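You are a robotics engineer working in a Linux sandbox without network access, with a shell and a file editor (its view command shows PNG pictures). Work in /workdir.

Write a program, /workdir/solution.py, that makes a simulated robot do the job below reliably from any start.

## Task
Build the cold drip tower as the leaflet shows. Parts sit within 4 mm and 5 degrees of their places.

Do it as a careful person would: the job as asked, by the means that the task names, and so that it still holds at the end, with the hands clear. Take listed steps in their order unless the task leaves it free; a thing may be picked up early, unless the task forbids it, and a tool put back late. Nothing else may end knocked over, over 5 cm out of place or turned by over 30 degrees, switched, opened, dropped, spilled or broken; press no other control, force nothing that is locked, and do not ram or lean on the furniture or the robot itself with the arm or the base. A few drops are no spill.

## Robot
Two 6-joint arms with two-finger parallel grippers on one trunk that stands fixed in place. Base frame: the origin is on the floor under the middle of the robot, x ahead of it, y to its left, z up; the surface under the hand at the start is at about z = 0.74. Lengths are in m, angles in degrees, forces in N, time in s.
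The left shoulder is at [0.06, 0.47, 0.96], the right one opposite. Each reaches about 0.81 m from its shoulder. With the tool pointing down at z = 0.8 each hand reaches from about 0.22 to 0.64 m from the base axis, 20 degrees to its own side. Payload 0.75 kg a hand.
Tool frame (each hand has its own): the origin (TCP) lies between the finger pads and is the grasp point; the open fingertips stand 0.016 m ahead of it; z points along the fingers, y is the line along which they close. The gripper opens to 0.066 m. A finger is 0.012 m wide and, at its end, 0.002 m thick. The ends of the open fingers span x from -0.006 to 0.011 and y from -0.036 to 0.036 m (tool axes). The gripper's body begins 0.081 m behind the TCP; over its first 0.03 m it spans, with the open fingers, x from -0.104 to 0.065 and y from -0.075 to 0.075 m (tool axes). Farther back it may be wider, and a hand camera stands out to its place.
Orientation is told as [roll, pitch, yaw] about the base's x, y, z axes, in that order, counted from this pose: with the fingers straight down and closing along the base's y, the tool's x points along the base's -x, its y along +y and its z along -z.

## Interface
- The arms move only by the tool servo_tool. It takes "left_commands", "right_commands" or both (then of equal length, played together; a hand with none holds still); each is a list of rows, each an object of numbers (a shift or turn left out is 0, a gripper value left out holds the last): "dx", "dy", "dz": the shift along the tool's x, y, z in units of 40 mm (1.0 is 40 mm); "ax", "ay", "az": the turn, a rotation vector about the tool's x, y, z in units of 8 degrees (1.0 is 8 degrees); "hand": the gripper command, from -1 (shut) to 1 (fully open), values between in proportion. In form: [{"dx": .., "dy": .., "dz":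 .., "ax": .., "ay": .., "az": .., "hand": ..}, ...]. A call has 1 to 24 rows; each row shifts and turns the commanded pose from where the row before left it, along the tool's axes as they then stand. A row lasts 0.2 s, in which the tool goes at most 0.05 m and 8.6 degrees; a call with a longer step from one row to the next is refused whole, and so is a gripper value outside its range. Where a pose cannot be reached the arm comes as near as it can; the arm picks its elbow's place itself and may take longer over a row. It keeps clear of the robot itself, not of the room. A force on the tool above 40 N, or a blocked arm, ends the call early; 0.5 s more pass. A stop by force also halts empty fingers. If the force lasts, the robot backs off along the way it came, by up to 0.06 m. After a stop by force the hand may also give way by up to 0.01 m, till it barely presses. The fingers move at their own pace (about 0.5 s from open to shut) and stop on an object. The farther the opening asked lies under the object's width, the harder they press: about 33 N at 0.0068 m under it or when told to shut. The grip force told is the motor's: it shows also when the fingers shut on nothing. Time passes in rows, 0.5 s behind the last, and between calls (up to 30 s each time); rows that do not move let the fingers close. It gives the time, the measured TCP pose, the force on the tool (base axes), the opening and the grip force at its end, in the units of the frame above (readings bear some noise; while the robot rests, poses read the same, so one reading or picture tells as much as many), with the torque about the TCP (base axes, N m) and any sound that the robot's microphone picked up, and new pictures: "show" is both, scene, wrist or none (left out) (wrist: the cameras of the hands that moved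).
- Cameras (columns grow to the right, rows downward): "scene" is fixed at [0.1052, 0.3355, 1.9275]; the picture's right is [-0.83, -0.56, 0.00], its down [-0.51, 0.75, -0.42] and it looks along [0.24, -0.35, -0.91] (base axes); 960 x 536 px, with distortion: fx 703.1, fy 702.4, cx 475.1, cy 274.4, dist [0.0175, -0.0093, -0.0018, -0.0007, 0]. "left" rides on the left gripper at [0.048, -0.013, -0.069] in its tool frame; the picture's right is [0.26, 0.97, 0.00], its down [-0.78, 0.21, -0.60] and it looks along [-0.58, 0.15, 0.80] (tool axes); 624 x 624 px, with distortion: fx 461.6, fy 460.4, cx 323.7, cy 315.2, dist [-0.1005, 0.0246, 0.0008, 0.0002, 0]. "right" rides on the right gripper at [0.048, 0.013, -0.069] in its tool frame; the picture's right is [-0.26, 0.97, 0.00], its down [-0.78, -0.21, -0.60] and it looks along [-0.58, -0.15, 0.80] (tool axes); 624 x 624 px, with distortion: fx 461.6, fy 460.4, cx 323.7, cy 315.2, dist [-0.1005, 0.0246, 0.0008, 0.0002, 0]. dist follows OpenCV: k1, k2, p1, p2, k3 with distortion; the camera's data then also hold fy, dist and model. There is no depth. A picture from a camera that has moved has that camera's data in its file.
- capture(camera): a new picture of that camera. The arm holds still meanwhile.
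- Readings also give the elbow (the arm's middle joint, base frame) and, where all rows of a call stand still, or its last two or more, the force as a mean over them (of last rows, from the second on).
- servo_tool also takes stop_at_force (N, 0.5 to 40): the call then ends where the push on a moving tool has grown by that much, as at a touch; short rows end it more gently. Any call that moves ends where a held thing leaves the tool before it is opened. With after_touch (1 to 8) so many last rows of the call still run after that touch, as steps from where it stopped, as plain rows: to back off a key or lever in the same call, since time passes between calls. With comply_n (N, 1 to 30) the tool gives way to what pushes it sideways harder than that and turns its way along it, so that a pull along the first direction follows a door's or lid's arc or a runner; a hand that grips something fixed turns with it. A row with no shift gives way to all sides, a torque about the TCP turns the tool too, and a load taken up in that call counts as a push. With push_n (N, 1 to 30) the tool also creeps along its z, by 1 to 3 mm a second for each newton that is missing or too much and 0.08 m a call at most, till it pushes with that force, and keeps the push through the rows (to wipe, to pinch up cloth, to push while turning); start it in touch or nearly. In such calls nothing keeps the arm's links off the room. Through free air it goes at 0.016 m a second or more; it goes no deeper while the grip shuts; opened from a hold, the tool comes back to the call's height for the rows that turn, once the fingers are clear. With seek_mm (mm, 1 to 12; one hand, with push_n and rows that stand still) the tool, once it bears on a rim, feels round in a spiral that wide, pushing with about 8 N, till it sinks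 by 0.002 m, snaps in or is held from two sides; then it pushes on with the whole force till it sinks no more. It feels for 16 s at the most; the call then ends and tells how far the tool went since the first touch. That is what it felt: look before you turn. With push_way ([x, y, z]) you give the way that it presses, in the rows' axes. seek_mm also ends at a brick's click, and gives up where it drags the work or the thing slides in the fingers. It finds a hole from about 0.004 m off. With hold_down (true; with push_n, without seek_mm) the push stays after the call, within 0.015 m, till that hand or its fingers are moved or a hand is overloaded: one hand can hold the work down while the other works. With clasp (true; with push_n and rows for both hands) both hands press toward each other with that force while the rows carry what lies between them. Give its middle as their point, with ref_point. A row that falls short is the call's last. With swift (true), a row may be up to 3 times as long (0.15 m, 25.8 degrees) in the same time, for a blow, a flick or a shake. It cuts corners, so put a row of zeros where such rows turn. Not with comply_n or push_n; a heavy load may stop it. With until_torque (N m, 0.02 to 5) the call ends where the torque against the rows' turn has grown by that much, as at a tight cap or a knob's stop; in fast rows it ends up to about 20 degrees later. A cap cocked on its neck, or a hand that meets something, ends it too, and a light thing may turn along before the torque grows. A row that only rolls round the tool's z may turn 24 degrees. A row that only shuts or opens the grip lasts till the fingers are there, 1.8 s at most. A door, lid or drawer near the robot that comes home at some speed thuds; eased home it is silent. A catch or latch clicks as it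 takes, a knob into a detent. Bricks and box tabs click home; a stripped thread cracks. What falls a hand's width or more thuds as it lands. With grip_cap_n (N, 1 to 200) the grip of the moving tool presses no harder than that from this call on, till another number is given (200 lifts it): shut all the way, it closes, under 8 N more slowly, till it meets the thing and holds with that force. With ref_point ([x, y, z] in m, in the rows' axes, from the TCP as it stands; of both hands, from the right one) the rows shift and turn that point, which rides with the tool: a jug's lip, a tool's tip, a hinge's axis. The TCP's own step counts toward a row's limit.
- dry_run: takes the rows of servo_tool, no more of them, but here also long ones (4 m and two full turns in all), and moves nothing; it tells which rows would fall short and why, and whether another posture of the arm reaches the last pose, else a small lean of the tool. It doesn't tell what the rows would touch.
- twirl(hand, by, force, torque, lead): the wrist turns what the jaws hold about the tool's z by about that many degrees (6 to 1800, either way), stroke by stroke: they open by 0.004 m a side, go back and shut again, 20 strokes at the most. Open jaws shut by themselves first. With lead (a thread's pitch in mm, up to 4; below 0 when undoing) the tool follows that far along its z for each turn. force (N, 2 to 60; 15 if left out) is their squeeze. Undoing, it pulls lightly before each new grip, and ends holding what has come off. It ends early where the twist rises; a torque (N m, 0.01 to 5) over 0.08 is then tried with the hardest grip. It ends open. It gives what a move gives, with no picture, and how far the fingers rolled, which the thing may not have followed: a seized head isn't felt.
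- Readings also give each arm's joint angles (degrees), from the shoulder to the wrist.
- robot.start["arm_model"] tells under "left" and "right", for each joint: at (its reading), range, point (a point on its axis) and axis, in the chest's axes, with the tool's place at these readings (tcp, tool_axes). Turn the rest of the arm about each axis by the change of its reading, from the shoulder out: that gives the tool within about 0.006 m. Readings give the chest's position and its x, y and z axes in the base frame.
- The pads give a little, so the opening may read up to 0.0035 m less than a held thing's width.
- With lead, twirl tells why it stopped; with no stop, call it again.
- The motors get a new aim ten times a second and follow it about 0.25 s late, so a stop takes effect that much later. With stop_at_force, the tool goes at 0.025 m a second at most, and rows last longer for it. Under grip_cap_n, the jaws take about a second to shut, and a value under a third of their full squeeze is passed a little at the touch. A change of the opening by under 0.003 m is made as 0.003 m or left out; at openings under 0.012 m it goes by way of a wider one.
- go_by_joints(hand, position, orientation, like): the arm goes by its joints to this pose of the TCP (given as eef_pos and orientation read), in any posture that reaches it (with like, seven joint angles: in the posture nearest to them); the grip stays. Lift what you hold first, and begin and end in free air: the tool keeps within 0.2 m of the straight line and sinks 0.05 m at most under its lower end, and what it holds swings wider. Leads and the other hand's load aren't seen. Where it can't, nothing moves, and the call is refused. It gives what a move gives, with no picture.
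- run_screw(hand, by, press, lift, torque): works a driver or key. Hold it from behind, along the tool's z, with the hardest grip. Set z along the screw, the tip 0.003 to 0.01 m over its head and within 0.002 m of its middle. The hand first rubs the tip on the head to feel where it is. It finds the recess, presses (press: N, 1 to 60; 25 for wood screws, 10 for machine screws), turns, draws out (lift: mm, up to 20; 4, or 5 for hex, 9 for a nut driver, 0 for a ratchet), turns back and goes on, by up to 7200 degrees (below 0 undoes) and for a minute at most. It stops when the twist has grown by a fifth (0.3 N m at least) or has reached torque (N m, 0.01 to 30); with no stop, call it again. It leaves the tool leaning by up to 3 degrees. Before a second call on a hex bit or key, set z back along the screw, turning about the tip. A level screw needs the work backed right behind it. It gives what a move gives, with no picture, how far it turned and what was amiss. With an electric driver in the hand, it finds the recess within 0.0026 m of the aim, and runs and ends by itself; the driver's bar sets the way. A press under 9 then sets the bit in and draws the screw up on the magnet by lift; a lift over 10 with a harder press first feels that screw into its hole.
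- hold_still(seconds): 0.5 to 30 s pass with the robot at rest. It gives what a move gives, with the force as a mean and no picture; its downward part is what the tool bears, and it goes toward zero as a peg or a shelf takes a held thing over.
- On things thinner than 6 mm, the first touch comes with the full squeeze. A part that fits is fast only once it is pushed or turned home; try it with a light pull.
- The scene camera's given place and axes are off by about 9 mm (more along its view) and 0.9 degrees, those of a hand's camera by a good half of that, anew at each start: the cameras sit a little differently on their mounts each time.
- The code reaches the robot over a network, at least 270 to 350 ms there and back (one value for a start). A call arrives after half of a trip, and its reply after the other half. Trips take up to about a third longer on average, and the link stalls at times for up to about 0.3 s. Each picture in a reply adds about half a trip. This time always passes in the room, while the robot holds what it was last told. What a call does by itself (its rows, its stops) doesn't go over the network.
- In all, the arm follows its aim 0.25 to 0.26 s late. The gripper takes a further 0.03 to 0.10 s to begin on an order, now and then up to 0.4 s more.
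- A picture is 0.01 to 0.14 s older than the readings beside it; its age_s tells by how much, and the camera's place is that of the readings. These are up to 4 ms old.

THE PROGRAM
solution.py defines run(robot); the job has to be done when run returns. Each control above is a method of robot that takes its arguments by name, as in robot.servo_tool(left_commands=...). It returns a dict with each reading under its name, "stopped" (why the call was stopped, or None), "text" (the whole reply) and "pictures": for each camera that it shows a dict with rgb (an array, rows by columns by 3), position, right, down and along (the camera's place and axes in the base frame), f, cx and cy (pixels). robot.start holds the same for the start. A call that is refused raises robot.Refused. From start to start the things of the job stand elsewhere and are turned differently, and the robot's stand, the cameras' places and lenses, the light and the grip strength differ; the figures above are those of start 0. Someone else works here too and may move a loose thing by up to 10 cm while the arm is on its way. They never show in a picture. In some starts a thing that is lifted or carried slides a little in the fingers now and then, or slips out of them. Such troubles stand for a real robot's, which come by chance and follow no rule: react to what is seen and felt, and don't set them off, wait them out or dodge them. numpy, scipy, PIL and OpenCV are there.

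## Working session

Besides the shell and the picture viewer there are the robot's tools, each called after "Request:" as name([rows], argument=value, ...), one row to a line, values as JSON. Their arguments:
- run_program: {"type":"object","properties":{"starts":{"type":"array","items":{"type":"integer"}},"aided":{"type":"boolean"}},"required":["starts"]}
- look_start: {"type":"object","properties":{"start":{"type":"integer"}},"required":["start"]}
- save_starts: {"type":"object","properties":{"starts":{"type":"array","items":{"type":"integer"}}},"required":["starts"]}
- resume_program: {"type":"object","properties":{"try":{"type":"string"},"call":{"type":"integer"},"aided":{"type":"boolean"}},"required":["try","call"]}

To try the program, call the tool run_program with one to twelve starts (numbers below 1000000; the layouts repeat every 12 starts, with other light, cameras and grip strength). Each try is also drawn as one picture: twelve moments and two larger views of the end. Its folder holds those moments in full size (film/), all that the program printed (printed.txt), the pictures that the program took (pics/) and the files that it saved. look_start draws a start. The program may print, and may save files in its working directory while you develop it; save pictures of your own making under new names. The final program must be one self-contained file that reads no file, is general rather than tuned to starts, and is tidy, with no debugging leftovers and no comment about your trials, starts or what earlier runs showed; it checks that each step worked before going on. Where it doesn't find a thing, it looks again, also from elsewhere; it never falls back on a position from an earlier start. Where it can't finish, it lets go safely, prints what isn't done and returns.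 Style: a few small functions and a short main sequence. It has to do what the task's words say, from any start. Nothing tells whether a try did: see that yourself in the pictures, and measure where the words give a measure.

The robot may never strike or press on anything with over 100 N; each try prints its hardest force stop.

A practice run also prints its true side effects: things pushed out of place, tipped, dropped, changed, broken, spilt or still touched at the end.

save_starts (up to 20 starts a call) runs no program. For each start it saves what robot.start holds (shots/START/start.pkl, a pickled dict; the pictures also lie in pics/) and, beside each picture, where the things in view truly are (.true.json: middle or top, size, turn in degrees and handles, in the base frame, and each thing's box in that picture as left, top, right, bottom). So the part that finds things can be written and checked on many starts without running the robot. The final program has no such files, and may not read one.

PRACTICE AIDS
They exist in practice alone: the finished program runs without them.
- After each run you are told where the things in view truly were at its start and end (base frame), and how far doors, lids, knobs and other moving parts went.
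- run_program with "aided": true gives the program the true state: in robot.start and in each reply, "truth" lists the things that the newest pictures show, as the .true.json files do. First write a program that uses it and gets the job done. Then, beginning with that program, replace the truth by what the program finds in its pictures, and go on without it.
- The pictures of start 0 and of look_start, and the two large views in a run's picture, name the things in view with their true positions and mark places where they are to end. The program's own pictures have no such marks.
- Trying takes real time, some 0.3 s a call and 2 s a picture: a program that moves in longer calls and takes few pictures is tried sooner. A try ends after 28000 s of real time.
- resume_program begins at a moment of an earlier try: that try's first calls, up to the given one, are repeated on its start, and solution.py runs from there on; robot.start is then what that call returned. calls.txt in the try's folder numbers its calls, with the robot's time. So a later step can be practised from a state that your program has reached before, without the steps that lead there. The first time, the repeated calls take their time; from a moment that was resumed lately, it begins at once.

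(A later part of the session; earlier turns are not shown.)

View /workdir/v/a.png

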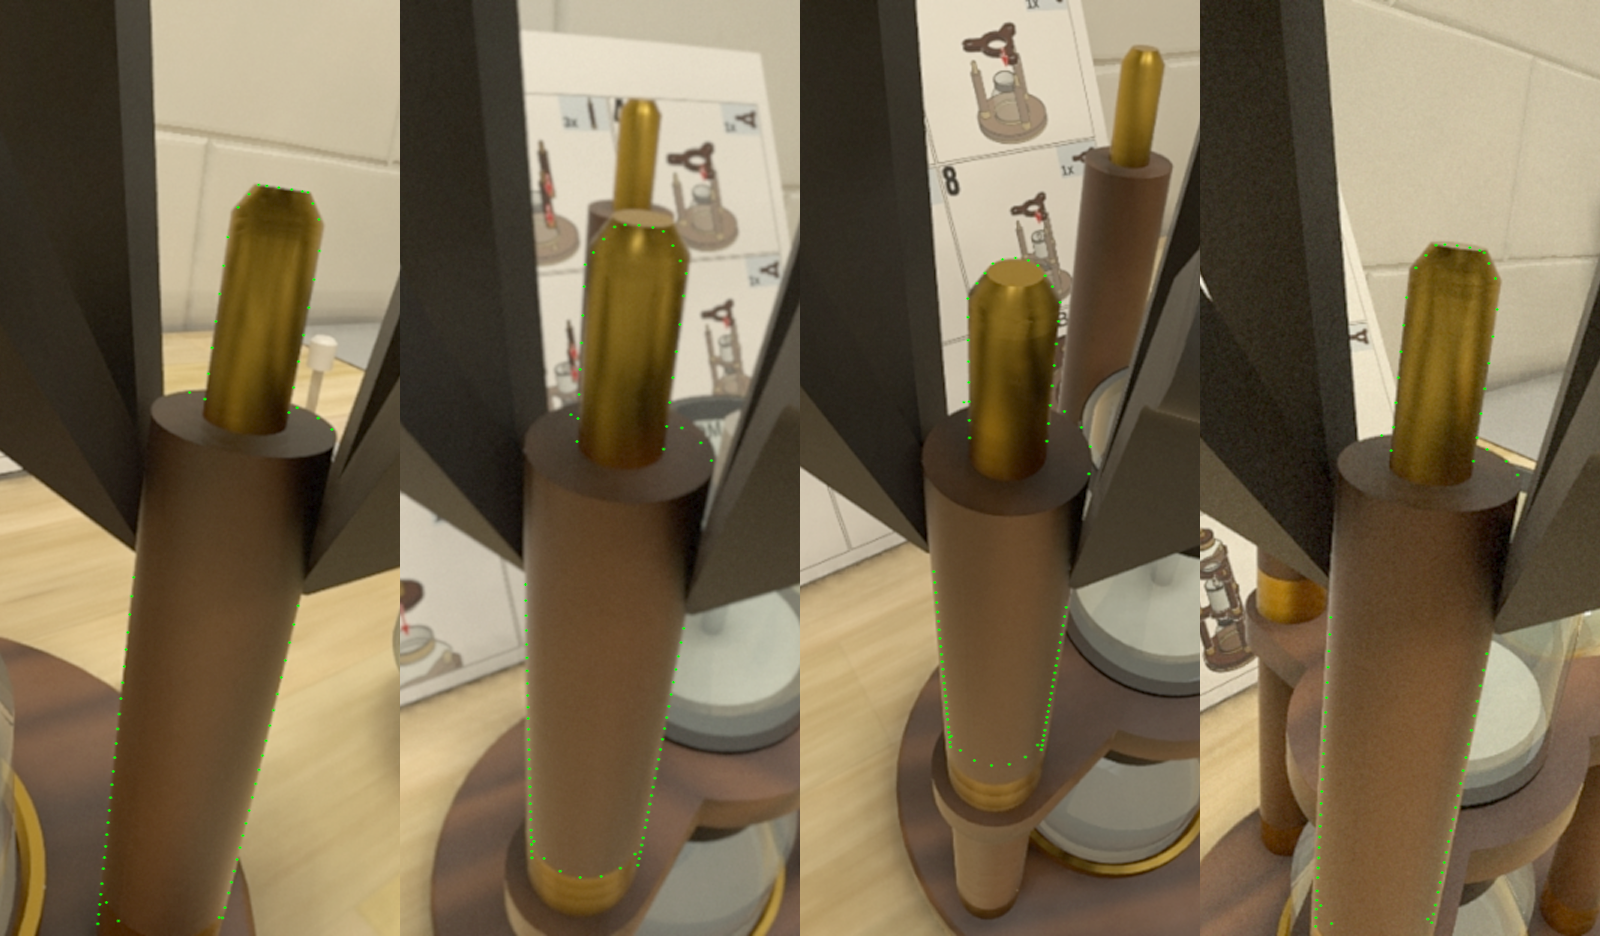

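```bash
cd /workdir && wc -l src/*.py && cat src/10_kin.py src/20_shapes.py src/30_vision.py
```

```text
  131 src/10_kin.py
  220 src/20_shapes.py
  197 src/30_vision.py
  125 src/40_arm.py
   48 src/50_calibration.py
  157 src/60_room.py
  393 src/70_builder.py
 1271 total
"""Builds the cold drip tower.

Each hand first calibrates its joints and its camera on the tower's base. Every part is then found by
fitting its outline to the hand's pictures, measured again in the fingers, set down and checked.
Lengths are in mm, angles in degrees, poses are 4 x 4 matrices in the base frame.
"""
import functools
import itertools
from collections import Counter

import cv2
import numpy as np
from scipy.optimize import least_squares
from scipy.spatial.transform import Rotation

TABLE = 740.0
X, Y, Z = 0, 1, 2
SIDES = ("right", "left")
SHOULDER = {"right": np.array([60.0, -470, 960]), "left": np.array([60.0, 470, 960])}
OPEN = 66.0


class Trouble(Exception):
    """A step that did not work."""


# ---------------------------------------------------------------- poses and kinematics

def shift(x=0.0, y=0.0, z=0.0):
    T = np.eye(4)
    T[:3, 3] = x, y, z
    return T


def spin(axis, angle):
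    T, (i, j) = np.eye(4), ((1, 2), (2, 0), (0, 1))[axis]
    T[i, i] = T[j, j] = np.cos(np.radians(angle))
    T[j, i] = np.sin(np.radians(angle))
    T[i, j] = -T[j, i]
    return T


def twist(v):
    """The pose made of a shift and a rotation vector."""
    T = shift(*v[:3])
    T[:3, :3] = cv2.Rodrigues(np.radians(np.array(v[3:], float)))[0]
    return T


def untwist(T):
    return np.r_[T[:3, 3], Rotation.from_matrix(T[:3, :3]).as_rotvec(degrees=True)]


def inv(T):
    return np.linalg.inv(T)


def norm(v):
    return np.linalg.norm(v, axis=-1)


def first(option):
    return option[0]


def carried(T, points):
    return np.asarray(points) @ T[:3, :3].T + T[:3, 3]


def bearing(v):
    return np.degrees(np.arctan2(v[1], v[0]))


def lean(T):
    return np.degrees(np.arccos(np.clip(T[2, 2], -1, 1)))


def upright(T, height):
    """The pose stood level at this height."""
    return shift(T[0, 3], T[1, 3], height) @ spin(Z, bearing(T[:, 0]))


def tool_pose(point, heading, tilt, roll=0.0):
    """The tool at a point, tilted from straight down toward a heading."""
    return shift(*point) @ spin(Z, heading) @ spin(Y, 180 - tilt) @ spin(Z, roll)


def links(side, q):
    """Frames of the shoulder, elbow, wrist and tool."""
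    shoulder = shift(*SHOULDER[side]) @ spin(Z, q[0]) @ spin(Y, q[1])
    elbow = shoulder @ shift(59.55, 0, 300) @ spin(Y, q[2])
    wrist = elbow @ shift(z=300) @ spin(Z, q[3]) @ spin(Y, q[4])
    return shoulder, elbow, wrist, wrist @ spin(Z, q[5]) @ shift(z=200)


def forward(side, q):
    return links(side, q)[3]


def inverse(side, T):
    """Joint angles for a tool pose, with the wrist bent downward."""
    wrist = T[:3, 3] - 200 * T[:3, 2] - SHOULDER[side]
    out, far = np.hypot(*wrist[:2]), norm(wrist)
    upper = np.arctan2(out, wrist[2]) - np.arccos(min(1.0, (305.85**2 + far**2 - 300**2) / (611.7 * far)))
    fore = np.degrees(np.arctan2(out - 305.85 * np.sin(upper), wrist[2] - 305.85 * np.cos(upper)))
    waist, shoulder = bearing(wrist), np.degrees(upper) - 11.227
    R = (spin(Y, -fore) @ spin(Z, -waist) @ T)[:3, :3]
    return np.array([waist, shoulder, fore - shoulder, bearing(R[:, 2]), lean(R), bearing([-R[2, 0], R[2, 1]])])


def slack(q):
    """Degrees to the nearest joint limit or singular posture."""
    return min((q - [-100, -60, 22, -158, 10, -158]).min(), ([100, 66, 168, 158, 118, 158] - q).min())


def stride(side, a, b):
    """Roughly how far the hand's parts move between two postures."""
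    return norm(forward(side, a)[:3, 3] - forward(side, b)[:3, 3]) + 1.5 * abs(a - b).max()


def gravity(side, q):
    """Torque of the arm's weight on each joint, in N m."""
    shoulder, elbow, wrist, tool = links(side, q)
    masses = [(0.8, carried(shoulder, [42, 0, 210])), (0.6, carried(elbow, [0, 0, 150])),
              (0.9, carried(tool, [-12, 0, -110]))]
    joints = [(shoulder, Y, 0), (elbow, Y, 1), (elbow, Z, 2), (wrist, Y, 2)]
    torque = [sum(-0.0098 * kg * np.cross(T[:3, axis], at - T[:3, 3])[2] for kg, at in masses[borne:])
              for T, axis, borne in joints]
    return np.r_[0, torque, 0]


# ---------------------------------------------------------------- the parts' shapes

WOOD, WALNUT, BRASS, BLACK, WHITE, GLASS = (np.log(np.array(rgb) + 12.0) for rgb in (
    (190, 160, 100), (85, 52, 36), (140, 98, 20), (28, 27, 22), (170, 160, 140), (140, 135, 95)))
FAR = 60.0
CORNERS = [64.0 * np.array([np.cos(a), np.sin(a), 0]) for a in np.radians([0, 120, 240])]


class Shape:
    """The edges that a part shows and the tubes that it fills; the origin is the middle of its underside."""

    def __init__(self, tubes, turns=False):
        self.tubes = np.array(tubes, float)  # x, y, inner radius, outer radius, bottom, top, opaque
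        self.turns, self.height = turns, self.tubes[:, 5].max()
        self.radius = (norm(self.tubes[:, :2]) + self.tubes[:, 3]).max()
        self.surface = np.vstack([fan(0, 360, 6 + int(outer / 3)) * outer + [x, y, z]
                                  for x, y, _, outer, bottom, top, _ in self.tubes
                                  for z in np.linspace(bottom, top, int((top - bottom) / 20) + 2)])
        self.rims, self.cones = [], []

    def rim(self, points, outward, before, after, colours, sharp):
        """A level edge between two faces, whose slopes are given as (outward, up) parts of their normals."""
        faces = [outward * n[0] + [0, 0, n[1]] for n in (before, after)]
        rest = np.tile(np.r_[colours[0], colours[1], sharp], (len(points), 1))
        self.rims.append(np.hstack([points, np.cross([0, 0, 1], outward), *faces, rest]))
        return self

    def lathe(self, profile, at=(0, 0, 0)):
        """A turned body. Profile rows: radius, height, colour from there on, and 1 for a sharp edge, 0 for an
        edge seen only in outline, None for one not to be trusted."""
        steps = np.diff([row[:2] for row in profile], axis=0)
        normals = steps[:, ::-1] * [1, -1] / norm(steps)[:, None]
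        for i, (r, z, colour, sharp) in enumerate(profile[:-1]):
            if abs(steps[i][1]) > 3 and normals[i][0] > 0.3:
                self.cones.append((np.array(at, float), (r, z), profile[i + 1][:2], normals[i], colour))
            if i and sharp is not None:
                outward = fan(0, 360, int(np.clip(1.7 * r, 12, 110)))
                self.rim(outward * r + [0, 0, z] + at, outward, normals[i - 1], normals[i],
                         (profile[i - 1][2], colour), sharp)
        return self

    def edges(self, eye):
        """Rows of point, tangent and contrast (left against right) of the edges that face the eye."""
        rims = np.vstack(self.rims)
        sight = eye - rims[:, :3]
        facing = [(sight * rims[:, k:k + 3]).sum(1) / norm(sight) for k in (6, 9)]
        right, left = (np.where(f[:, None] > 0, rims[:, k:k + 3], WOOD) for f, k in zip(facing, (12, 15)))
        shown = (facing[0] * facing[1] < 0) | ((np.minimum(*facing) > 0.1) & (rims[:, 18] > 0))
        found = [np.hstack([rims[:, :6], left - right])[shown]]
        for at, low, high, normal, colour in self.cones:
            e = eye - at
            cosine = (low[0] - normal[1] / normal[0] * (e[2] - low[1])) / np.hypot(*e[:2])
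            count = max(2, int((high[1] - low[1]) / 3))
            for sign in (-1, 1) if abs(cosine) < 0.97 else ():
                outward = spin(Z, bearing(e) + sign * np.degrees(np.arccos(cosine)))[:3, 0]
                a, b = (at + outward * r + [0, 0, z] for r, z in (low, high))
                points = a + np.outer((np.arange(count) + 0.7) / (count + 0.4), b - a)
                found.append(np.c_[points, np.tile(np.r_[sign * (b - a) / norm(b - a), colour - WOOD], (count, 1))])
        return np.vstack(found)

    def gap(self, points, radii):
        """The least distance to these balls, up to FAR."""
        near = np.maximum(norm(points[:, :2]) - self.radius, points[:, 2] - self.height) - radii < FAR
        if not near.any():
            return FAR
        x, y, inner, outer, bottom, top, _ = self.tubes.T
        out, z = np.hypot(points[near, :1] - x, points[near, 1:2] - y), points[near, 2:]
        side, over = np.maximum(out - outer, inner - out).clip(0), np.maximum(bottom - z, z - top).clip(0)
        return min(FAR, (np.hypot(side, over) - radii[near, None]).min())


def fan(start, end, count):
    angles = np.radians(start + (end - start) * (np.arange(count) + 0.5) / count)
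    return np.c_[np.cos(angles), np.sin(angles), 0 * angles]


def base_shape():
    shape = Shape([(0, 0, 0, 83, 2, 19, 1), (0, 0, 39, 43, 21, 26, 1)] +
                  [(*c[:2], 0, 5, 21, 33, 1) for c in CORNERS], turns=True)
    shape.lathe([(83.1, 2, BRASS, None), (83.1, 8, WALNUT, 1), (83.1, 18.9, WALNUT, 0), (81.2, 21, WALNUT, 0),
                 (43.1, 21, BRASS, None), (43.1, 28.1, BRASS, 1), (41.5, 28.1, BRASS, None), (38.9, 25.8, WALNUT, 1),
                 (38.9, 21, WALNUT, None)])
    for corner in CORNERS:
        shape.lathe([(4.9, 21, BRASS, None), (4.9, 31.5, BRASS, 0), (3, 35.3, BRASS, 0), (0, 35.3, BRASS, None)], corner)
    return shape


def shelf_shape():
    shape = Shape([(0, 0, 24, 40, 0, 12, 1)] + [(*c[:2] * share, 0, 15, 0, 12, 1) for c in CORNERS for share in (0.61, 0.69)] +
                  [(*c[:2], 5.5, 15, 0, 12, 1) for c in CORNERS], turns=True)
    arcs = [(0, 40, fan(24, 96, 15)), (CORNERS[0], 15, fan(-90, 90, 14)),
            (0, -24, fan(0, 120, 14)), (CORNERS[0], -5.4, fan(0, 360, 14))]
    runs = [(at + r * out, out) for at, r, out in arcs]
    runs += [(np.outer(np.linspace(40, 63, 8), [1, 0, 0]) + 15 * out, out) for out in
             (np.tile([0, side, 0], (8, 1)) for side in (-1, 1))]
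    for (points, outward), angle in itertools.product(runs, (0, 120, 240)):
        R = spin(Z, angle)[:3, :3].T
        shape.rim(points @ R + [0, 0, 12], outward @ R, (1, 0), (0, 1), (WALNUT - 0.5, WALNUT), 1)
        shape.rim(points @ R, outward @ R, (0, -1), (1, 0), (WALNUT, WALNUT - 0.5), 0)
    return shape


def finger(opening, sign, back):
    """The four corners of a finger's section, so far behind its tip (tool axes)."""
    inner, outer = opening / 2 + 0.099 * back, opening / 2 + 1.9 + 0.44 * back
    return np.array([(x, sign * y, 16 - back) for x, y in (
        (-1.2 - 0.356 * back, inner), (8.9 + 0.284 * back, inner),
        (8.7 + 0.2 * back, outer), (-1.2 - 0.356 * back, outer))])


def dotted(a, b, spacing, contrast):
    """Edge rows along a straight line."""
    length = norm(b - a)
    return [np.r_[a + (b - a) * t / length, (b - a) / length, contrast] for t in np.arange(0.5, length - 0.3, spacing)]


class Fingers(Shape):
    """The outline of the open fingers' ends (tool axes)."""

    def edges(self, eye):
        found = []
        for sign in (-1, 1):
            corners = np.vstack([finger(OPEN, sign, back) for back in (0, 30)])
            sight = corners - eye
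            hull = cv2.convexHull(np.float32(sight[:, :2] / sight[:, 2:]), returnPoints=False)[:, 0]
            for i, j in zip(hull, np.roll(hull, 1)):
                found += dotted(corners[i], corners[j], 1, BLACK - WOOD) if min(i, j) < 4 else []
        return np.array(found)


class Leaflet(Shape):
    """The leaflet leans back from the middle of its lower edge; the wall may be right behind it."""

    def edges(self, eye):
        corners = np.array([(80, 210, 145), (0, 210, 3), (0, -210, 3), (80, -210, 145)], float)
        return np.vstack([dotted(a, b, 6, WHITE - WOOD) for a, b in zip(corners, corners[1:])])

    def gap(self, points, radii):
        x, y, z = points.T
        wedge = np.max([0.49 * z - 0.87 * x, abs(y) - 210, z - 265], axis=0)
        return min(FAR, (np.minimum(wedge, 195 - x) - radii).min())


SHAPES = {
    "fingers": Fingers([(0, 0, 0, 0, 0, 0, 0)]),
    "leaflet": Leaflet([(0, 0, 0, 0, 0, 0, 0)]),
    "base": base_shape(),
    "board": Shape([(0, 0, 0, 34, -12, 0, 0), (0, 0, 0, 5, 0, 11, 0)]),
    "shelf": shelf_shape(),
    "hub": Shape([(0, 0, 24, 40, 0, 12, 1)]).lathe(
        [(24, 0, WALNUT, None), (40, 0, WALNUT, 0), (40, 12, WALNUT, 0), (24, 12, WALNUT, 0), (24, 0, WALNUT, 0),
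         (40, 0, WALNUT, None)]),
    "pillar": Shape([(0, 0, 0, 11, 0, 100, 1), (0, 0, 0, 5, 100, 124, 1)]).lathe(
        [(0, 0, BRASS, None), (10.8, 0, BRASS, 0), (10.8, 16, WALNUT, 1), (10.8, 100, WALNUT, 0),
         (4.9, 100, BRASS, None), (4.9, 122.5, BRASS, 0), (2.7, 126, BRASS, 0), (0, 126, BRASS, None)]),
    "carafe": Shape([(0, 0, 0, 38, 0, 50, 0), (0, 0, 0, 32, 50, 58, 0), (0, 0, 25, 26.3, 65, 82, 1)]).lathe(
        [(35, 0, GLASS, None), (37.6, 3, GLASS, 0), (37.6, 46, GLASS, 0), (25.8, 61, GLASS, None),
         (26.2, 65.2, BLACK, 1), (26.2, 81.7, BLACK, 0), (0, 81.7, BLACK, None)]),
    "chamber": Shape([(0, 0, 0, 21, 0, 11, 1), (0, 0, 0, 29, 11, 13.7, 1), (0, 0, 26, 28.5, 13, 76, 0),
                      (0, 0, 28.5, 29.5, 69, 76, 1)]).lathe(
        [(0, 0, BLACK, None), (21.2, 0, BLACK, 0), (21.2, 11, BLACK, None), (29, 11, BLACK, 0), (29, 13.7, BLACK, 0),
         (28.2, 13.7, GLASS, None), (28.2, 69.2, BLACK, None), (29.5, 69.2, BLACK, 1), (29.5, 76, BLACK, 0),
         (0, 76, BLACK, None)]),
    "filter": Shape([(0, 0, 0, 24, 0, 4, 1), (0, 0, 0, 3, 4, 51, 1), (0, 0, 0, 7, 51, 68, 1)]).lathe(
        [(0, 0, WHITE, None), (24, 0, WHITE, 0), (24, 4, WHITE, 1), (3, 4, WHITE, None), (3, 51.5, WHITE, None),
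         (7, 51.5, WHITE, 0), (7, 66.5, WHITE, 0), (5, 68.5, WHITE, 0), (0, 68.5, WHITE, None)]),
    "flask": Shape([(0, 0, 0, 22, 0, 11, 1), (0, 0, 0, 29, 11, 13, 1), (0, 0, 0, 44, 22, 62, 0),
                    (0, 0, 26.5, 27.5, 77, 90, 1)]).lathe(
        [(0, 0, BRASS, None), (22.2, 0, BRASS, 0), (22.2, 11, BRASS, None), (29, 11, BRASS, 0), (29, 13, GLASS, None),
         (43.9, 31.5, GLASS, 0), (43.9, 56, GLASS, 0), (26.5, 75, GLASS, None), (27.5, 77.4, BRASS, 1),
         (27.5, 89.4, BRASS, 0), (0, 89.4, BRASS, None)]),
    "lid": Shape([(0, 0, 0, 21.5, 0, 8, 1), (0, 0, 0, 29, 8, 14, 1), (0, 0, 0, 9, 14, 30, 1)]).lathe(
        [(0, 0, WALNUT, None), (21.5, 0, WALNUT, 0), (21.5, 7.8, WALNUT, None), (29, 7.8, WALNUT, 0),
         (29, 13.6, WALNUT, 0), (27, 15.8, WALNUT, 0), (9, 15.8, BRASS, None), (9, 29, BRASS, 0), (6.7, 31, BRASS, 0),
         (0, 31, BRASS, None)]),
}


class Part:
    def __init__(self, name, pose):
        self.name, self.shape, self.pose = name, SHAPES[name], pose

    def at(self, pose):
        return Part(self.name, pose)

    @property
    def middle(self):
        return carried(self.pose, [0, 0, self.shape.height / 2])

    @property
    def surface(self):
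        return carried(self.pose, self.shape.surface)

    @property
    def fallen(self):
        return lean(self.pose) > 30

    def local(self, points):
        return (points - self.pose[:3, 3]) @ self.pose[:3, :3]

    def hides(self, points, eye, margin):
        """Which points the part hides from the eye; margin grows it."""
        points, eye = self.local(points)[:, None], self.local(eye)
        x, y, inner, outer, bottom, top, _ = self.shape.tubes[self.shape.tubes[:, 6] > 0].T
        ray = eye - points
        ends = (np.array([bottom - margin, top + margin])[:, None] - points[..., 2]) / (ray[..., 2] + 1e-9)
        enter, leave = np.maximum(ends.min(0), 0), np.minimum(ends.max(0), 1)
        start, flat = points[..., :2] - np.c_[x, y], ray[..., :2]
        nearest = np.clip(-(start * flat).sum(-1) / ((flat * flat).sum(-1) + 1e-9), enter, leave)
        least, *most = (norm(start + t[..., None] * flat) for t in (nearest, enter, leave))
        return ((enter < leave) & (least < outer + margin) & (np.maximum(*most) > inner - margin)).any(1)

    def gap(self, points, radii=0):
        return self.shape.gap(self.local(points), np.zeros(len(points)) + radii)

    def clear_of(self, others):
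        core = carried(self.pose, self.shape.surface * [0.7, 0.7, 1])
        return all(other.gap(core) > 1 for other in others)


# ---------------------------------------------------------------- pictures

def camera_pose(picture):
    T = shift(*np.array(picture["position"]) * 1000)
    T[:3, :3] = np.array([picture["right"], picture["down"], picture["along"]]).T
    return twist(untwist(T))


class View:
    """A picture of a hand's camera, with the arm's readings at that time."""

    def __init__(self, arm, picture):
        self.arm, self.reading, self.opening = arm, arm.reading, arm.opening
        self.focal, self.centre = np.array([picture["f"], picture["fy"]]), np.array([picture["cx"], picture["cy"]])
        self.lens = picture["dist"]
        self.image = cv2.GaussianBlur(picture["rgb"].astype(np.float32), (0, 0), 0.8)
        self.maps = None
        self.locate()

    def locate(self):
        """Takes the camera's pose from the arm's calibration, and masks the fingers."""
        self.hand = forward(self.arm.side, self.arm.true_joints(self.reading))
        self.camera = self.hand @ self.arm.mount
        self.free = np.zeros(self.image[::2, ::2].shape[:2], np.uint8)
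        self.free[3:-3, 3:-3] = 1
        for sign in (-1, 1):
            corners = np.vstack([finger(self.opening, sign, back) for back in (0, 20, 40, 55, 68)])
            hull = cv2.convexHull((self.project(carried(self.hand, corners)) / 2 + 0.5).astype(np.int32))
            cv2.fillConvexPoly(self.free, hull, 0)
            cv2.polylines(self.free, [hull], True, 0, 6)

    def project(self, points):
        local = (points - self.camera[:3, 3]) @ self.camera[:3, :3]
        x, y = (local[..., i] / np.maximum(local[..., 2], 1.0) for i in (0, 1))
        k1, k2, p1, p2, k3 = self.lens
        r2 = np.minimum(x * x + y * y, 1.5)
        gain = 1 + r2 * (k1 + r2 * (k2 + r2 * k3))
        return np.stack([x * gain + 2 * p1 * x * y + p2 * (r2 + 2 * x * x),
                         y * gain + 2 * p2 * x * y + p1 * (r2 + 2 * y * y)], -1) * self.focal + self.centre

    def index(self, pixels):
        """Where the pixels lie in the flattened maps, which have half the picture's size."""
        rows, columns = self.free.shape
        return (np.clip(pixels[..., 1] / 2 + 0.5, 0, rows - 1).astype(int) * columns +
                np.clip(pixels[..., 0] / 2 + 0.5, 0, columns - 1).astype(int))

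    def shows(self, points):
        return self.free.ravel()[self.index(self.project(points))] > 0

    def normals(self, edges):
        """Pixels of edge rows, and the picture's directions to their left."""
        pixels = self.project(edges[:, :3])
        along = self.project(edges[:, :3] + 0.1 * edges[:, 3:6]) - pixels
        return pixels, along[:, ::-1] * [1, -1] / (norm(along)[:, None] + 1e-9)

    def visible(self, parts, others=()):
        """The edge rows of these parts that nothing hides."""
        eye, found = self.camera[:3, 3], []
        for part in parts:
            edges = part.shape.edges(part.local(eye))
            edges[:, :3], edges[:, 3:6] = carried(part.pose, edges[:, :3]), edges[:, 3:6] @ part.pose[:3, :3].T
            sight = np.linspace(eye, part.middle, 25)
            for other in (*parts, *others):
                if other.gap(sight, max(part.shape.radius, part.shape.height / 2)) < 25:
                    edges = edges[~other.hides(edges[:, :3], eye, 1.5 if other in others else -0.6)]
            found.append(edges)
        return np.vstack(found)

    def seek(self, edges, reach):
        """For each edge row: its normal, how far off the picture's edge lies along that, and a weight."""
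        pixels, normal = self.normals(edges)
        steps = np.arange(-reach - 1.5, reach + 1.6, 0.5)
        line = pixels[:, None] + steps[:, None] * normal[:, None]
        profile = sum(cv2.remap(self.image, (line + side * normal[:, None, ::-1] * [1, -1]).astype(np.float32),
                                None, cv2.INTER_LINEAR, borderMode=cv2.BORDER_REPLICATE) for side in (-1.5, 0, 1.5)) / 3
        slope = profile[:, 2:] - profile[:, :-2]
        strength, steps = norm(slope), steps[2:-2]
        relative = (slope / (profile[:, 1:-1] + 12))[:, 1:-1]
        agree = (relative * edges[:, None, 6:]).sum(-1) / (norm(relative) * norm(edges[:, None, 6:]) + 1e-9)
        agree = np.where(norm(edges[:, None, 6:]) > 0.05, np.clip(0.7 + 0.6 * agree, 0.3, 1), 0.9)
        before, here, after = strength[:, :-2], strength[:, 1:-1], strength[:, 2:]
        merit = ((here >= before) & (here > after)) * agree * np.sqrt(here) * np.exp(-0.8 * (steps / reach)**2)
        best = np.arange(len(edges)), merit.argmax(1)
        offset = steps[best[1]] + 0.25 * (before - after)[best] / np.minimum((before - 2 * here + after)[best], -1e-6)
        return normal, offset, (merit[best] > 0) * agree[best] * np.clip((here[best] - 1.5) / 6, 0, 1)

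    def response(self, edges, motions):
        """How well the edges match for each displacement of their pixels, and the share of them in view."""
        if self.maps is None:
            self.maps = self.edge_maps()
        pixels, normal = self.normals(edges)
        turn = np.round(np.arctan2(normal[:, 1], normal[:, 0]) * 8 / np.pi).astype(int)
        blue = edges[:, 8]
        layer = np.where(abs(blue) > 0.25, (turn + 8 * (blue < 0)) % 16, 16 + turn % 8)
        where = self.index(pixels + motions)
        free = self.free.ravel()[where]
        return (self.maps[layer, where] * free).mean(-1) / 255, free.mean(-1)

    def edge_maps(self):
        """Edge strength in 16 directions of rising blue, then in 8 directions of any change of colour."""
        image = np.log(cv2.GaussianBlur(self.image, (0, 0), 0.8) + 12)
        dx, dy = (cv2.Sobel(image, -1, *order) / 8 for order in ((1, 0), (0, 1)))
        maps = np.zeros((24, self.free.size), np.uint8)
        for k, (c, s, _) in enumerate(fan(-11.25, 168.75, 8).astype(np.float32)):
            across, along = c * dx + s * dy, abs(c * dy - s * dx)
            layers = {k: across[..., 2] - along[..., 2], k + 8: -across[..., 2] - along[..., 2],
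                      k + 16: (abs(across) - along).max(-1)}
            for layer, value in layers.items():
                value = cv2.dilate(np.clip(value * 5000 - 30, 0, 255).astype(np.uint8), np.ones((3, 3)))
                maps[layer] = cv2.GaussianBlur(value, (0, 0), 1)[::2, ::2].ravel()
        return maps


def pixel_rates(view, points, frame):
    """How the points' pixels move per mm and degree of a twist in this frame."""
    axes = frame[:3, :3].T[:, None]
    motions = np.vstack([axes + 0 * points, np.cross(np.radians(axes), points - frame[:3, 3])])
    return (view.project(points + 0.01 * motions) - view.project(points)) * 100


def fit(views, parts, frame, spread, others=(), reaches=(8, 5, 3, 2, 2), start=np.zeros(6)):
    """Moves the parts as one until their edges lie on the pictures'; spread is the doubt along and about the frame's
    axes. Gives the motion, the share of the edges that match, and the count of edges in view."""
    state, prior = np.array(start, float), 1 / np.array(spread, float)**2
    for reach in reaches:
        pose = frame @ twist(state)
        moved = [part.at(pose @ inv(frame) @ part.pose) for part in parts]
        rates, offsets, weights = [np.zeros((0, 6))], [[]], [[]]
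        for view in views:
            edges = view.visible(moved, others)
            edges = edges[view.shows(edges[:, :3])]
            if len(edges):
                normal, offset, weight = view.seek(edges, reach)
                rates.append((pixel_rates(view, edges[:, :3], pose) * normal).sum(-1).T)
                offsets.append(offset)
                weights.append(weight)
        rates, offsets, weights = np.vstack(rates), np.concatenate(offsets), np.concatenate(weights)
        step = np.zeros(6)
        for _ in range(6):
            trust = weights / (1 + ((offsets - rates @ step) / (0.25 * reach))**2)
            step = np.linalg.solve(rates.T * trust @ rates + np.diag(prior), rates.T @ (trust * offsets) - prior * state)
        state = untwist(twist(state) @ twist(step))
    match = (weights * (abs(offsets - rates @ step) < 1.2)).sum() / max(len(weights), 1)
    return frame @ twist(state) @ inv(frame), match, len(weights)


def grid(**spans):
    """All twists within (half range, step) along x, y, z and about u, v, w."""
    axes = [np.arange(-(half // step), half // step + 1) * step for half, step in (spans.get(a, (0, 1)) for a in "xyzuvw")]
    return np.stack(np.meshgrid(*axes), -1).reshape(-1, 6).astype(float)


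def scan(views, parts, frame, twists, others=(), most=110):
    """The best of these small twists by a rough score of the parts' outline, and that score."""
    total, seen = np.zeros(len(twists)), np.zeros(len(twists))
    for view in views:
        edges = view.visible(parts, others)
        edges = edges[::len(edges) // most + 1]
        if len(edges):
            score, share = view.response(edges, np.tensordot(twists, pixel_rates(view, edges[:, :3], frame), 1))
            total, seen = total + score, seen + share
    scores = total / (seen + 0.25)
    return twists[scores.argmax()], scores.max()


def best_turn(views, part, others=()):
    """A three-cornered part turned about its axis to where it fits best."""
    turned = [part.at(part.pose @ spin(Z, angle)) for angle in np.arange(-60, 60, 3)]
    return max(turned, key=lambda p: scan(views, [p], p.pose, grid(w=(1, 1)), others, 400)[1])


def facing(views, part):
    return [view for view in views if view.shows(np.vstack([part.middle, part.surface])).mean() > 0.3]


def search(views, name, rests, places, others, count):
    """The likeliest parts of a kind that lie in one of these poses near one of these places, each with its match."""
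    peaks, found = [], []
    for rest in rests:
        tile = grid(x=(24, 3), y=(24, 3), w=(5 * Part(name, rest).fallen, 5))
        for x, y in places:
            part = Part("hub" if name == "shelf" else name, shift(x, y) @ rest)
            best, score = scan(facing(views, part), [part], shift(x, y), tile, others, 70)
            peaks.append((score, Part(name, shift(x, y) @ twist(best) @ rest)))
    for _, part in sorted(peaks, key=first, reverse=True):
        if len(found) < count and part.clear_of(others) and all(norm(other.local(part.pose[:3, 3])) > 11 for _, other in found):
            part = best_turn(facing(views, part), part, others) if part.shape.turns else part
            found.append(refine(views, part, others))
    return found


def refine(views, part, others, spread=(4, 4, 0.01, 0.01, 0.01, 4)):
    """The match of a part, and the part where it matches best."""
    move, match, count = fit(facing(views, part), [part], shift(*part.middle), spread, others, (5, 3, 2))
    return match * count / (count + 20), part.at(move @ part.pose)
```

```bash
cd /workdir && cat src/40_arm.py src/50_calibration.py
```

```text
# ---------------------------------------------------------------- the arms

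DOWN = np.diag([-1.0, 1, -1])
SAG = np.array([0, 0.165, 0.155, 0.9, 0.45, 0])  # degrees that a joint gives per N m
FRICTION = np.array([0.27, 0.2, 0.43, 0.13, 0.13, 0.3])  # degrees that it trails its command
FRICTION_GROWTH = np.array([0, 0.078, 0, 0, 0, 0])


class Arm:
    """Moves one arm in true joint angles, making up for its zero errors, sag and friction."""

    def __init__(self, robot, side):
        self.robot, self.side = robot, side
        self.zero, self.flex, self.bias = np.zeros(6), np.zeros(6), np.zeros(6)
        self.note(robot.start)
        self.mount = self.drawn_mount = inv(forward(side, self.reading)) @ camera_pose(robot.start["pictures"][side])
        self.command = self.load = self.way_out = None

    def note(self, reply):
        T = shift(*np.array(reply[self.side + "_eef_pos"]) * 1000)
        T[:3, :3] = Rotation.from_euler("xyz", reply[self.side + "_orientation"], degrees=True).as_matrix() @ DOWN
        self.reading, self.opening = inverse(self.side, T), reply[self.side + "_opening"] * 1000

    def call(self, control, **arguments):
        """Runs one of the robot's controls and sees that it went through and that the load is still held."""
        try:
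            reply = control(**arguments)
        except self.robot.Refused as refusal:
            self.command = None
            raise Trouble(f"the {self.side} arm refused: {refusal}") from None
        self.note(reply)
        amiss = reply["stopped"] or ("out of reach" in reply["text"] and "out of reach")
        if amiss:
            self.command = self.reading if "now the measured one" in reply["text"] else None
        if self.load and self.opening < 4:
            lost, self.load = self.load, None
            raise Trouble(f"the {lost.name} has slipped out of the {self.side} hand")
        if amiss:
            raise Trouble(f"the {self.side} arm stopped: {amiss}")

    def true_joints(self, reading):
        return reading + self.zero + self.flex * gravity(self.side, reading)

    @property
    def joints(self):
        return self.true_joints(self.reading)

    @property
    def pose(self):
        return forward(self.side, self.joints)

    def order(self, q, way):
        """The command that brings the joints to q when they move in these directions."""
        load = gravity(self.side, q)
        return q - self.zero - (self.flex + SAG) * load - self.bias + way * (FRICTION + FRICTION_GROWTH * abs(load))

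    def jump(self, q):
        """Goes by the joints through free air; this also makes the commanded pose known."""
        command = self.order(q, 0)
        T, sign = forward(self.side, command), 1 if self.side == "right" else -1
        self.call(self.robot.go_by_joints, hand=self.side, position=(T[:3, 3] / 1000).tolist(),
                  orientation=Rotation.from_matrix(T[:3, :3] @ DOWN).as_euler("xyz", degrees=True).tolist(),
                  like=(np.insert(command, 2, 0) * [sign, 1, 1, 1, sign, 1, sign]).tolist())
        self.command = command

    def send(self, rows):
        for start in range(0, len(rows), 24):
            self.call(self.robot.servo_tool, **{self.side + "_commands": rows[start:start + 24]})

    def follow(self, path):
        """Runs through these joint angles, one row each. Gives the directions in which the joints last moved."""
        if min(map(slack, path)) < min(-4, slack(self.joints) - 1):
            raise Trouble(f"the {self.side} arm can't reach there")
        if self.command is None:
            self.jump(self.joints)
        rows, last = [], self.joints
        for q in path:
            way = np.clip((q - last) / 0.06, -1, 1)
            last, command = q, self.order(q, way)
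            step = untwist(inv(forward(self.side, self.command)) @ forward(self.side, command))
            count = int(max(norm(step[:3]) / 45, norm(step[3:]) / 8)) + 1
            poses = [forward(self.side, c) for c in np.linspace(self.command, command, count + 1)]
            rows += [dict(zip(("dx", "dy", "dz", "ax", "ay", "az"), (untwist(inv(a) @ b) / np.repeat([40, 8], 3)).tolist()))
                     for a, b in zip(poses, poses[1:])]
            self.command = command
        self.send(rows)
        return way

    def line(self, goal, step):
        """Moves the tool straight to a pose."""
        start = self.pose
        change = untwist(inv(start) @ goal)
        count = int(max(norm(change[:3]) / step, norm(change[3:]) / 3)) + 1
        path = [inverse(self.side, start @ twist(change * t)) for t in np.linspace(0, 1, count + 1)[1:]]
        self.follow(path)

    def sweep(self, goal):
        """Moves the joints evenly to these angles."""
        start = self.joints
        far = norm(forward(self.side, goal)[:3, 3] - self.pose[:3, 3])
        way = self.follow(np.linspace(start, goal, int(max(far / 25, abs(goal - start).max() / 5)) + 3)[1:])
        self.learn(goal, way * (abs(goal - start) > 2), 0.4)

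    def learn(self, goal, moved, gain):
        self.bias += gain * abs(moved) * np.clip(self.joints - goal, -0.8, 0.8)

    def settle(self, goal, point=(0, 0, 0), within=0.8, tries=6):
        """Corrects until a point that rides with the tool lies where the goal pose puts it."""
        for _ in range(tries):
            error = carried(goal, point) - carried(self.pose, point)
            if norm(error * [1, 1, 0.6]) < within:
                break
            q = inverse(self.side, goal)
            self.learn(q, self.follow([q]), 0.35)

    def grip(self, opening):
        if abs(opening - self.opening) > 3:
            self.send([{"hand": opening / 33 - 1}])

    def look(self):
        picture = self.robot.capture(camera=self.side)["pictures"][self.side]
        self.reading = inverse(self.side, camera_pose(picture) @ inv(self.drawn_mount))
        return View(self, picture)


# ---------------------------------------------------------------- calibration

FLEX = np.array([0, 0, 0.01, 0.35, 0.12, 0])  # degrees per N m that the readings miss


def measure_mount(arm, views):
    """Finds the camera's place on the hand from the fingers' outline."""
    fingers, tool = [Part("fingers", np.eye(4))], np.eye(4)
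    for view in views:
        view.camera, view.free[3:-3, 3:-3] = arm.drawn_mount, 1
    start, _ = scan(views, fingers, tool, grid(x=(14, 0.8), y=(14, 0.8), z=(14, 2)))
    move, match, _ = fit(views, fingers, tool, [6, 6, 6, 0.3, 0.3, 0.3], reaches=(12, 8, 5, 3, 2, 2), start=start)
    arm.mount = arm.rough_mount = inv(move) @ arm.drawn_mount
    for view in views:
        view.locate()
    if match < 0.5:
        raise Trouble(f"the {arm.side} camera does not show the fingers")


def sight_base(view, base):
    """The base in the camera's axes as one picture shows it, or None."""
    start, _ = scan([view], [base], base.pose, grid(x=(50, 2.5), y=(50, 2.5), z=(18, 6)))
    move, _, _ = fit([view], [base], base.pose, [30, 30, 30, 4, 4, 1], reaches=(10, 7, 4), start=start)
    base = best_turn([view], base.at(move @ base.pose))
    move, match, count = fit([view], [base], base.pose, [10, 10, 10, 3, 3, 5])
    return inv(view.camera) @ move @ base.pose if match > 0.5 and count > 200 else None


def solve_calibration(arms, sightings, base):
    """Sets the arms' errors so that all (view, base in camera axes) pairs agree. Gives the base and the misfit."""
    doubt = np.tile(np.r_[1.5, 1.5, 1.5, 1.5, 2, 3, 0.01, 0.03, 0.05, 0.2, 0.1, 0.01, [0.25] * 6], len(arms))

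    def errors(x):
        for arm, own in zip(arms, (x[3:] * doubt).reshape(-1, 18)):
            arm.zero, arm.flex, arm.mount = own[:6], FLEX + own[6:12], twist(own[12:]) @ arm.rough_mount
        found, misfit = base @ shift(*x[:2]) @ spin(Z, x[2]), []
        for view, seen in sightings:
            arm = view.arm
            error = inv(found) @ forward(arm.side, arm.true_joints(view.reading)) @ arm.mount @ seen
            error = error @ spin(Z, -120 * np.round(bearing(error[:, 0]) / 120))
            misfit.append(untwist(error) / [0.3, 0.3, 0.4, 0.2, 0.2, 0.25])
        return np.r_[np.ravel(misfit), x[3:], x[:3] / 15]

    x = least_squares(errors, np.zeros(3 + len(doubt)), loss="soft_l1", f_scale=2, max_nfev=25).x
    misfit = errors(x)[:6 * len(sightings)].reshape(-1, 6)
    return base @ shift(*x[:2]) @ spin(Z, x[2]), norm(misfit)
```

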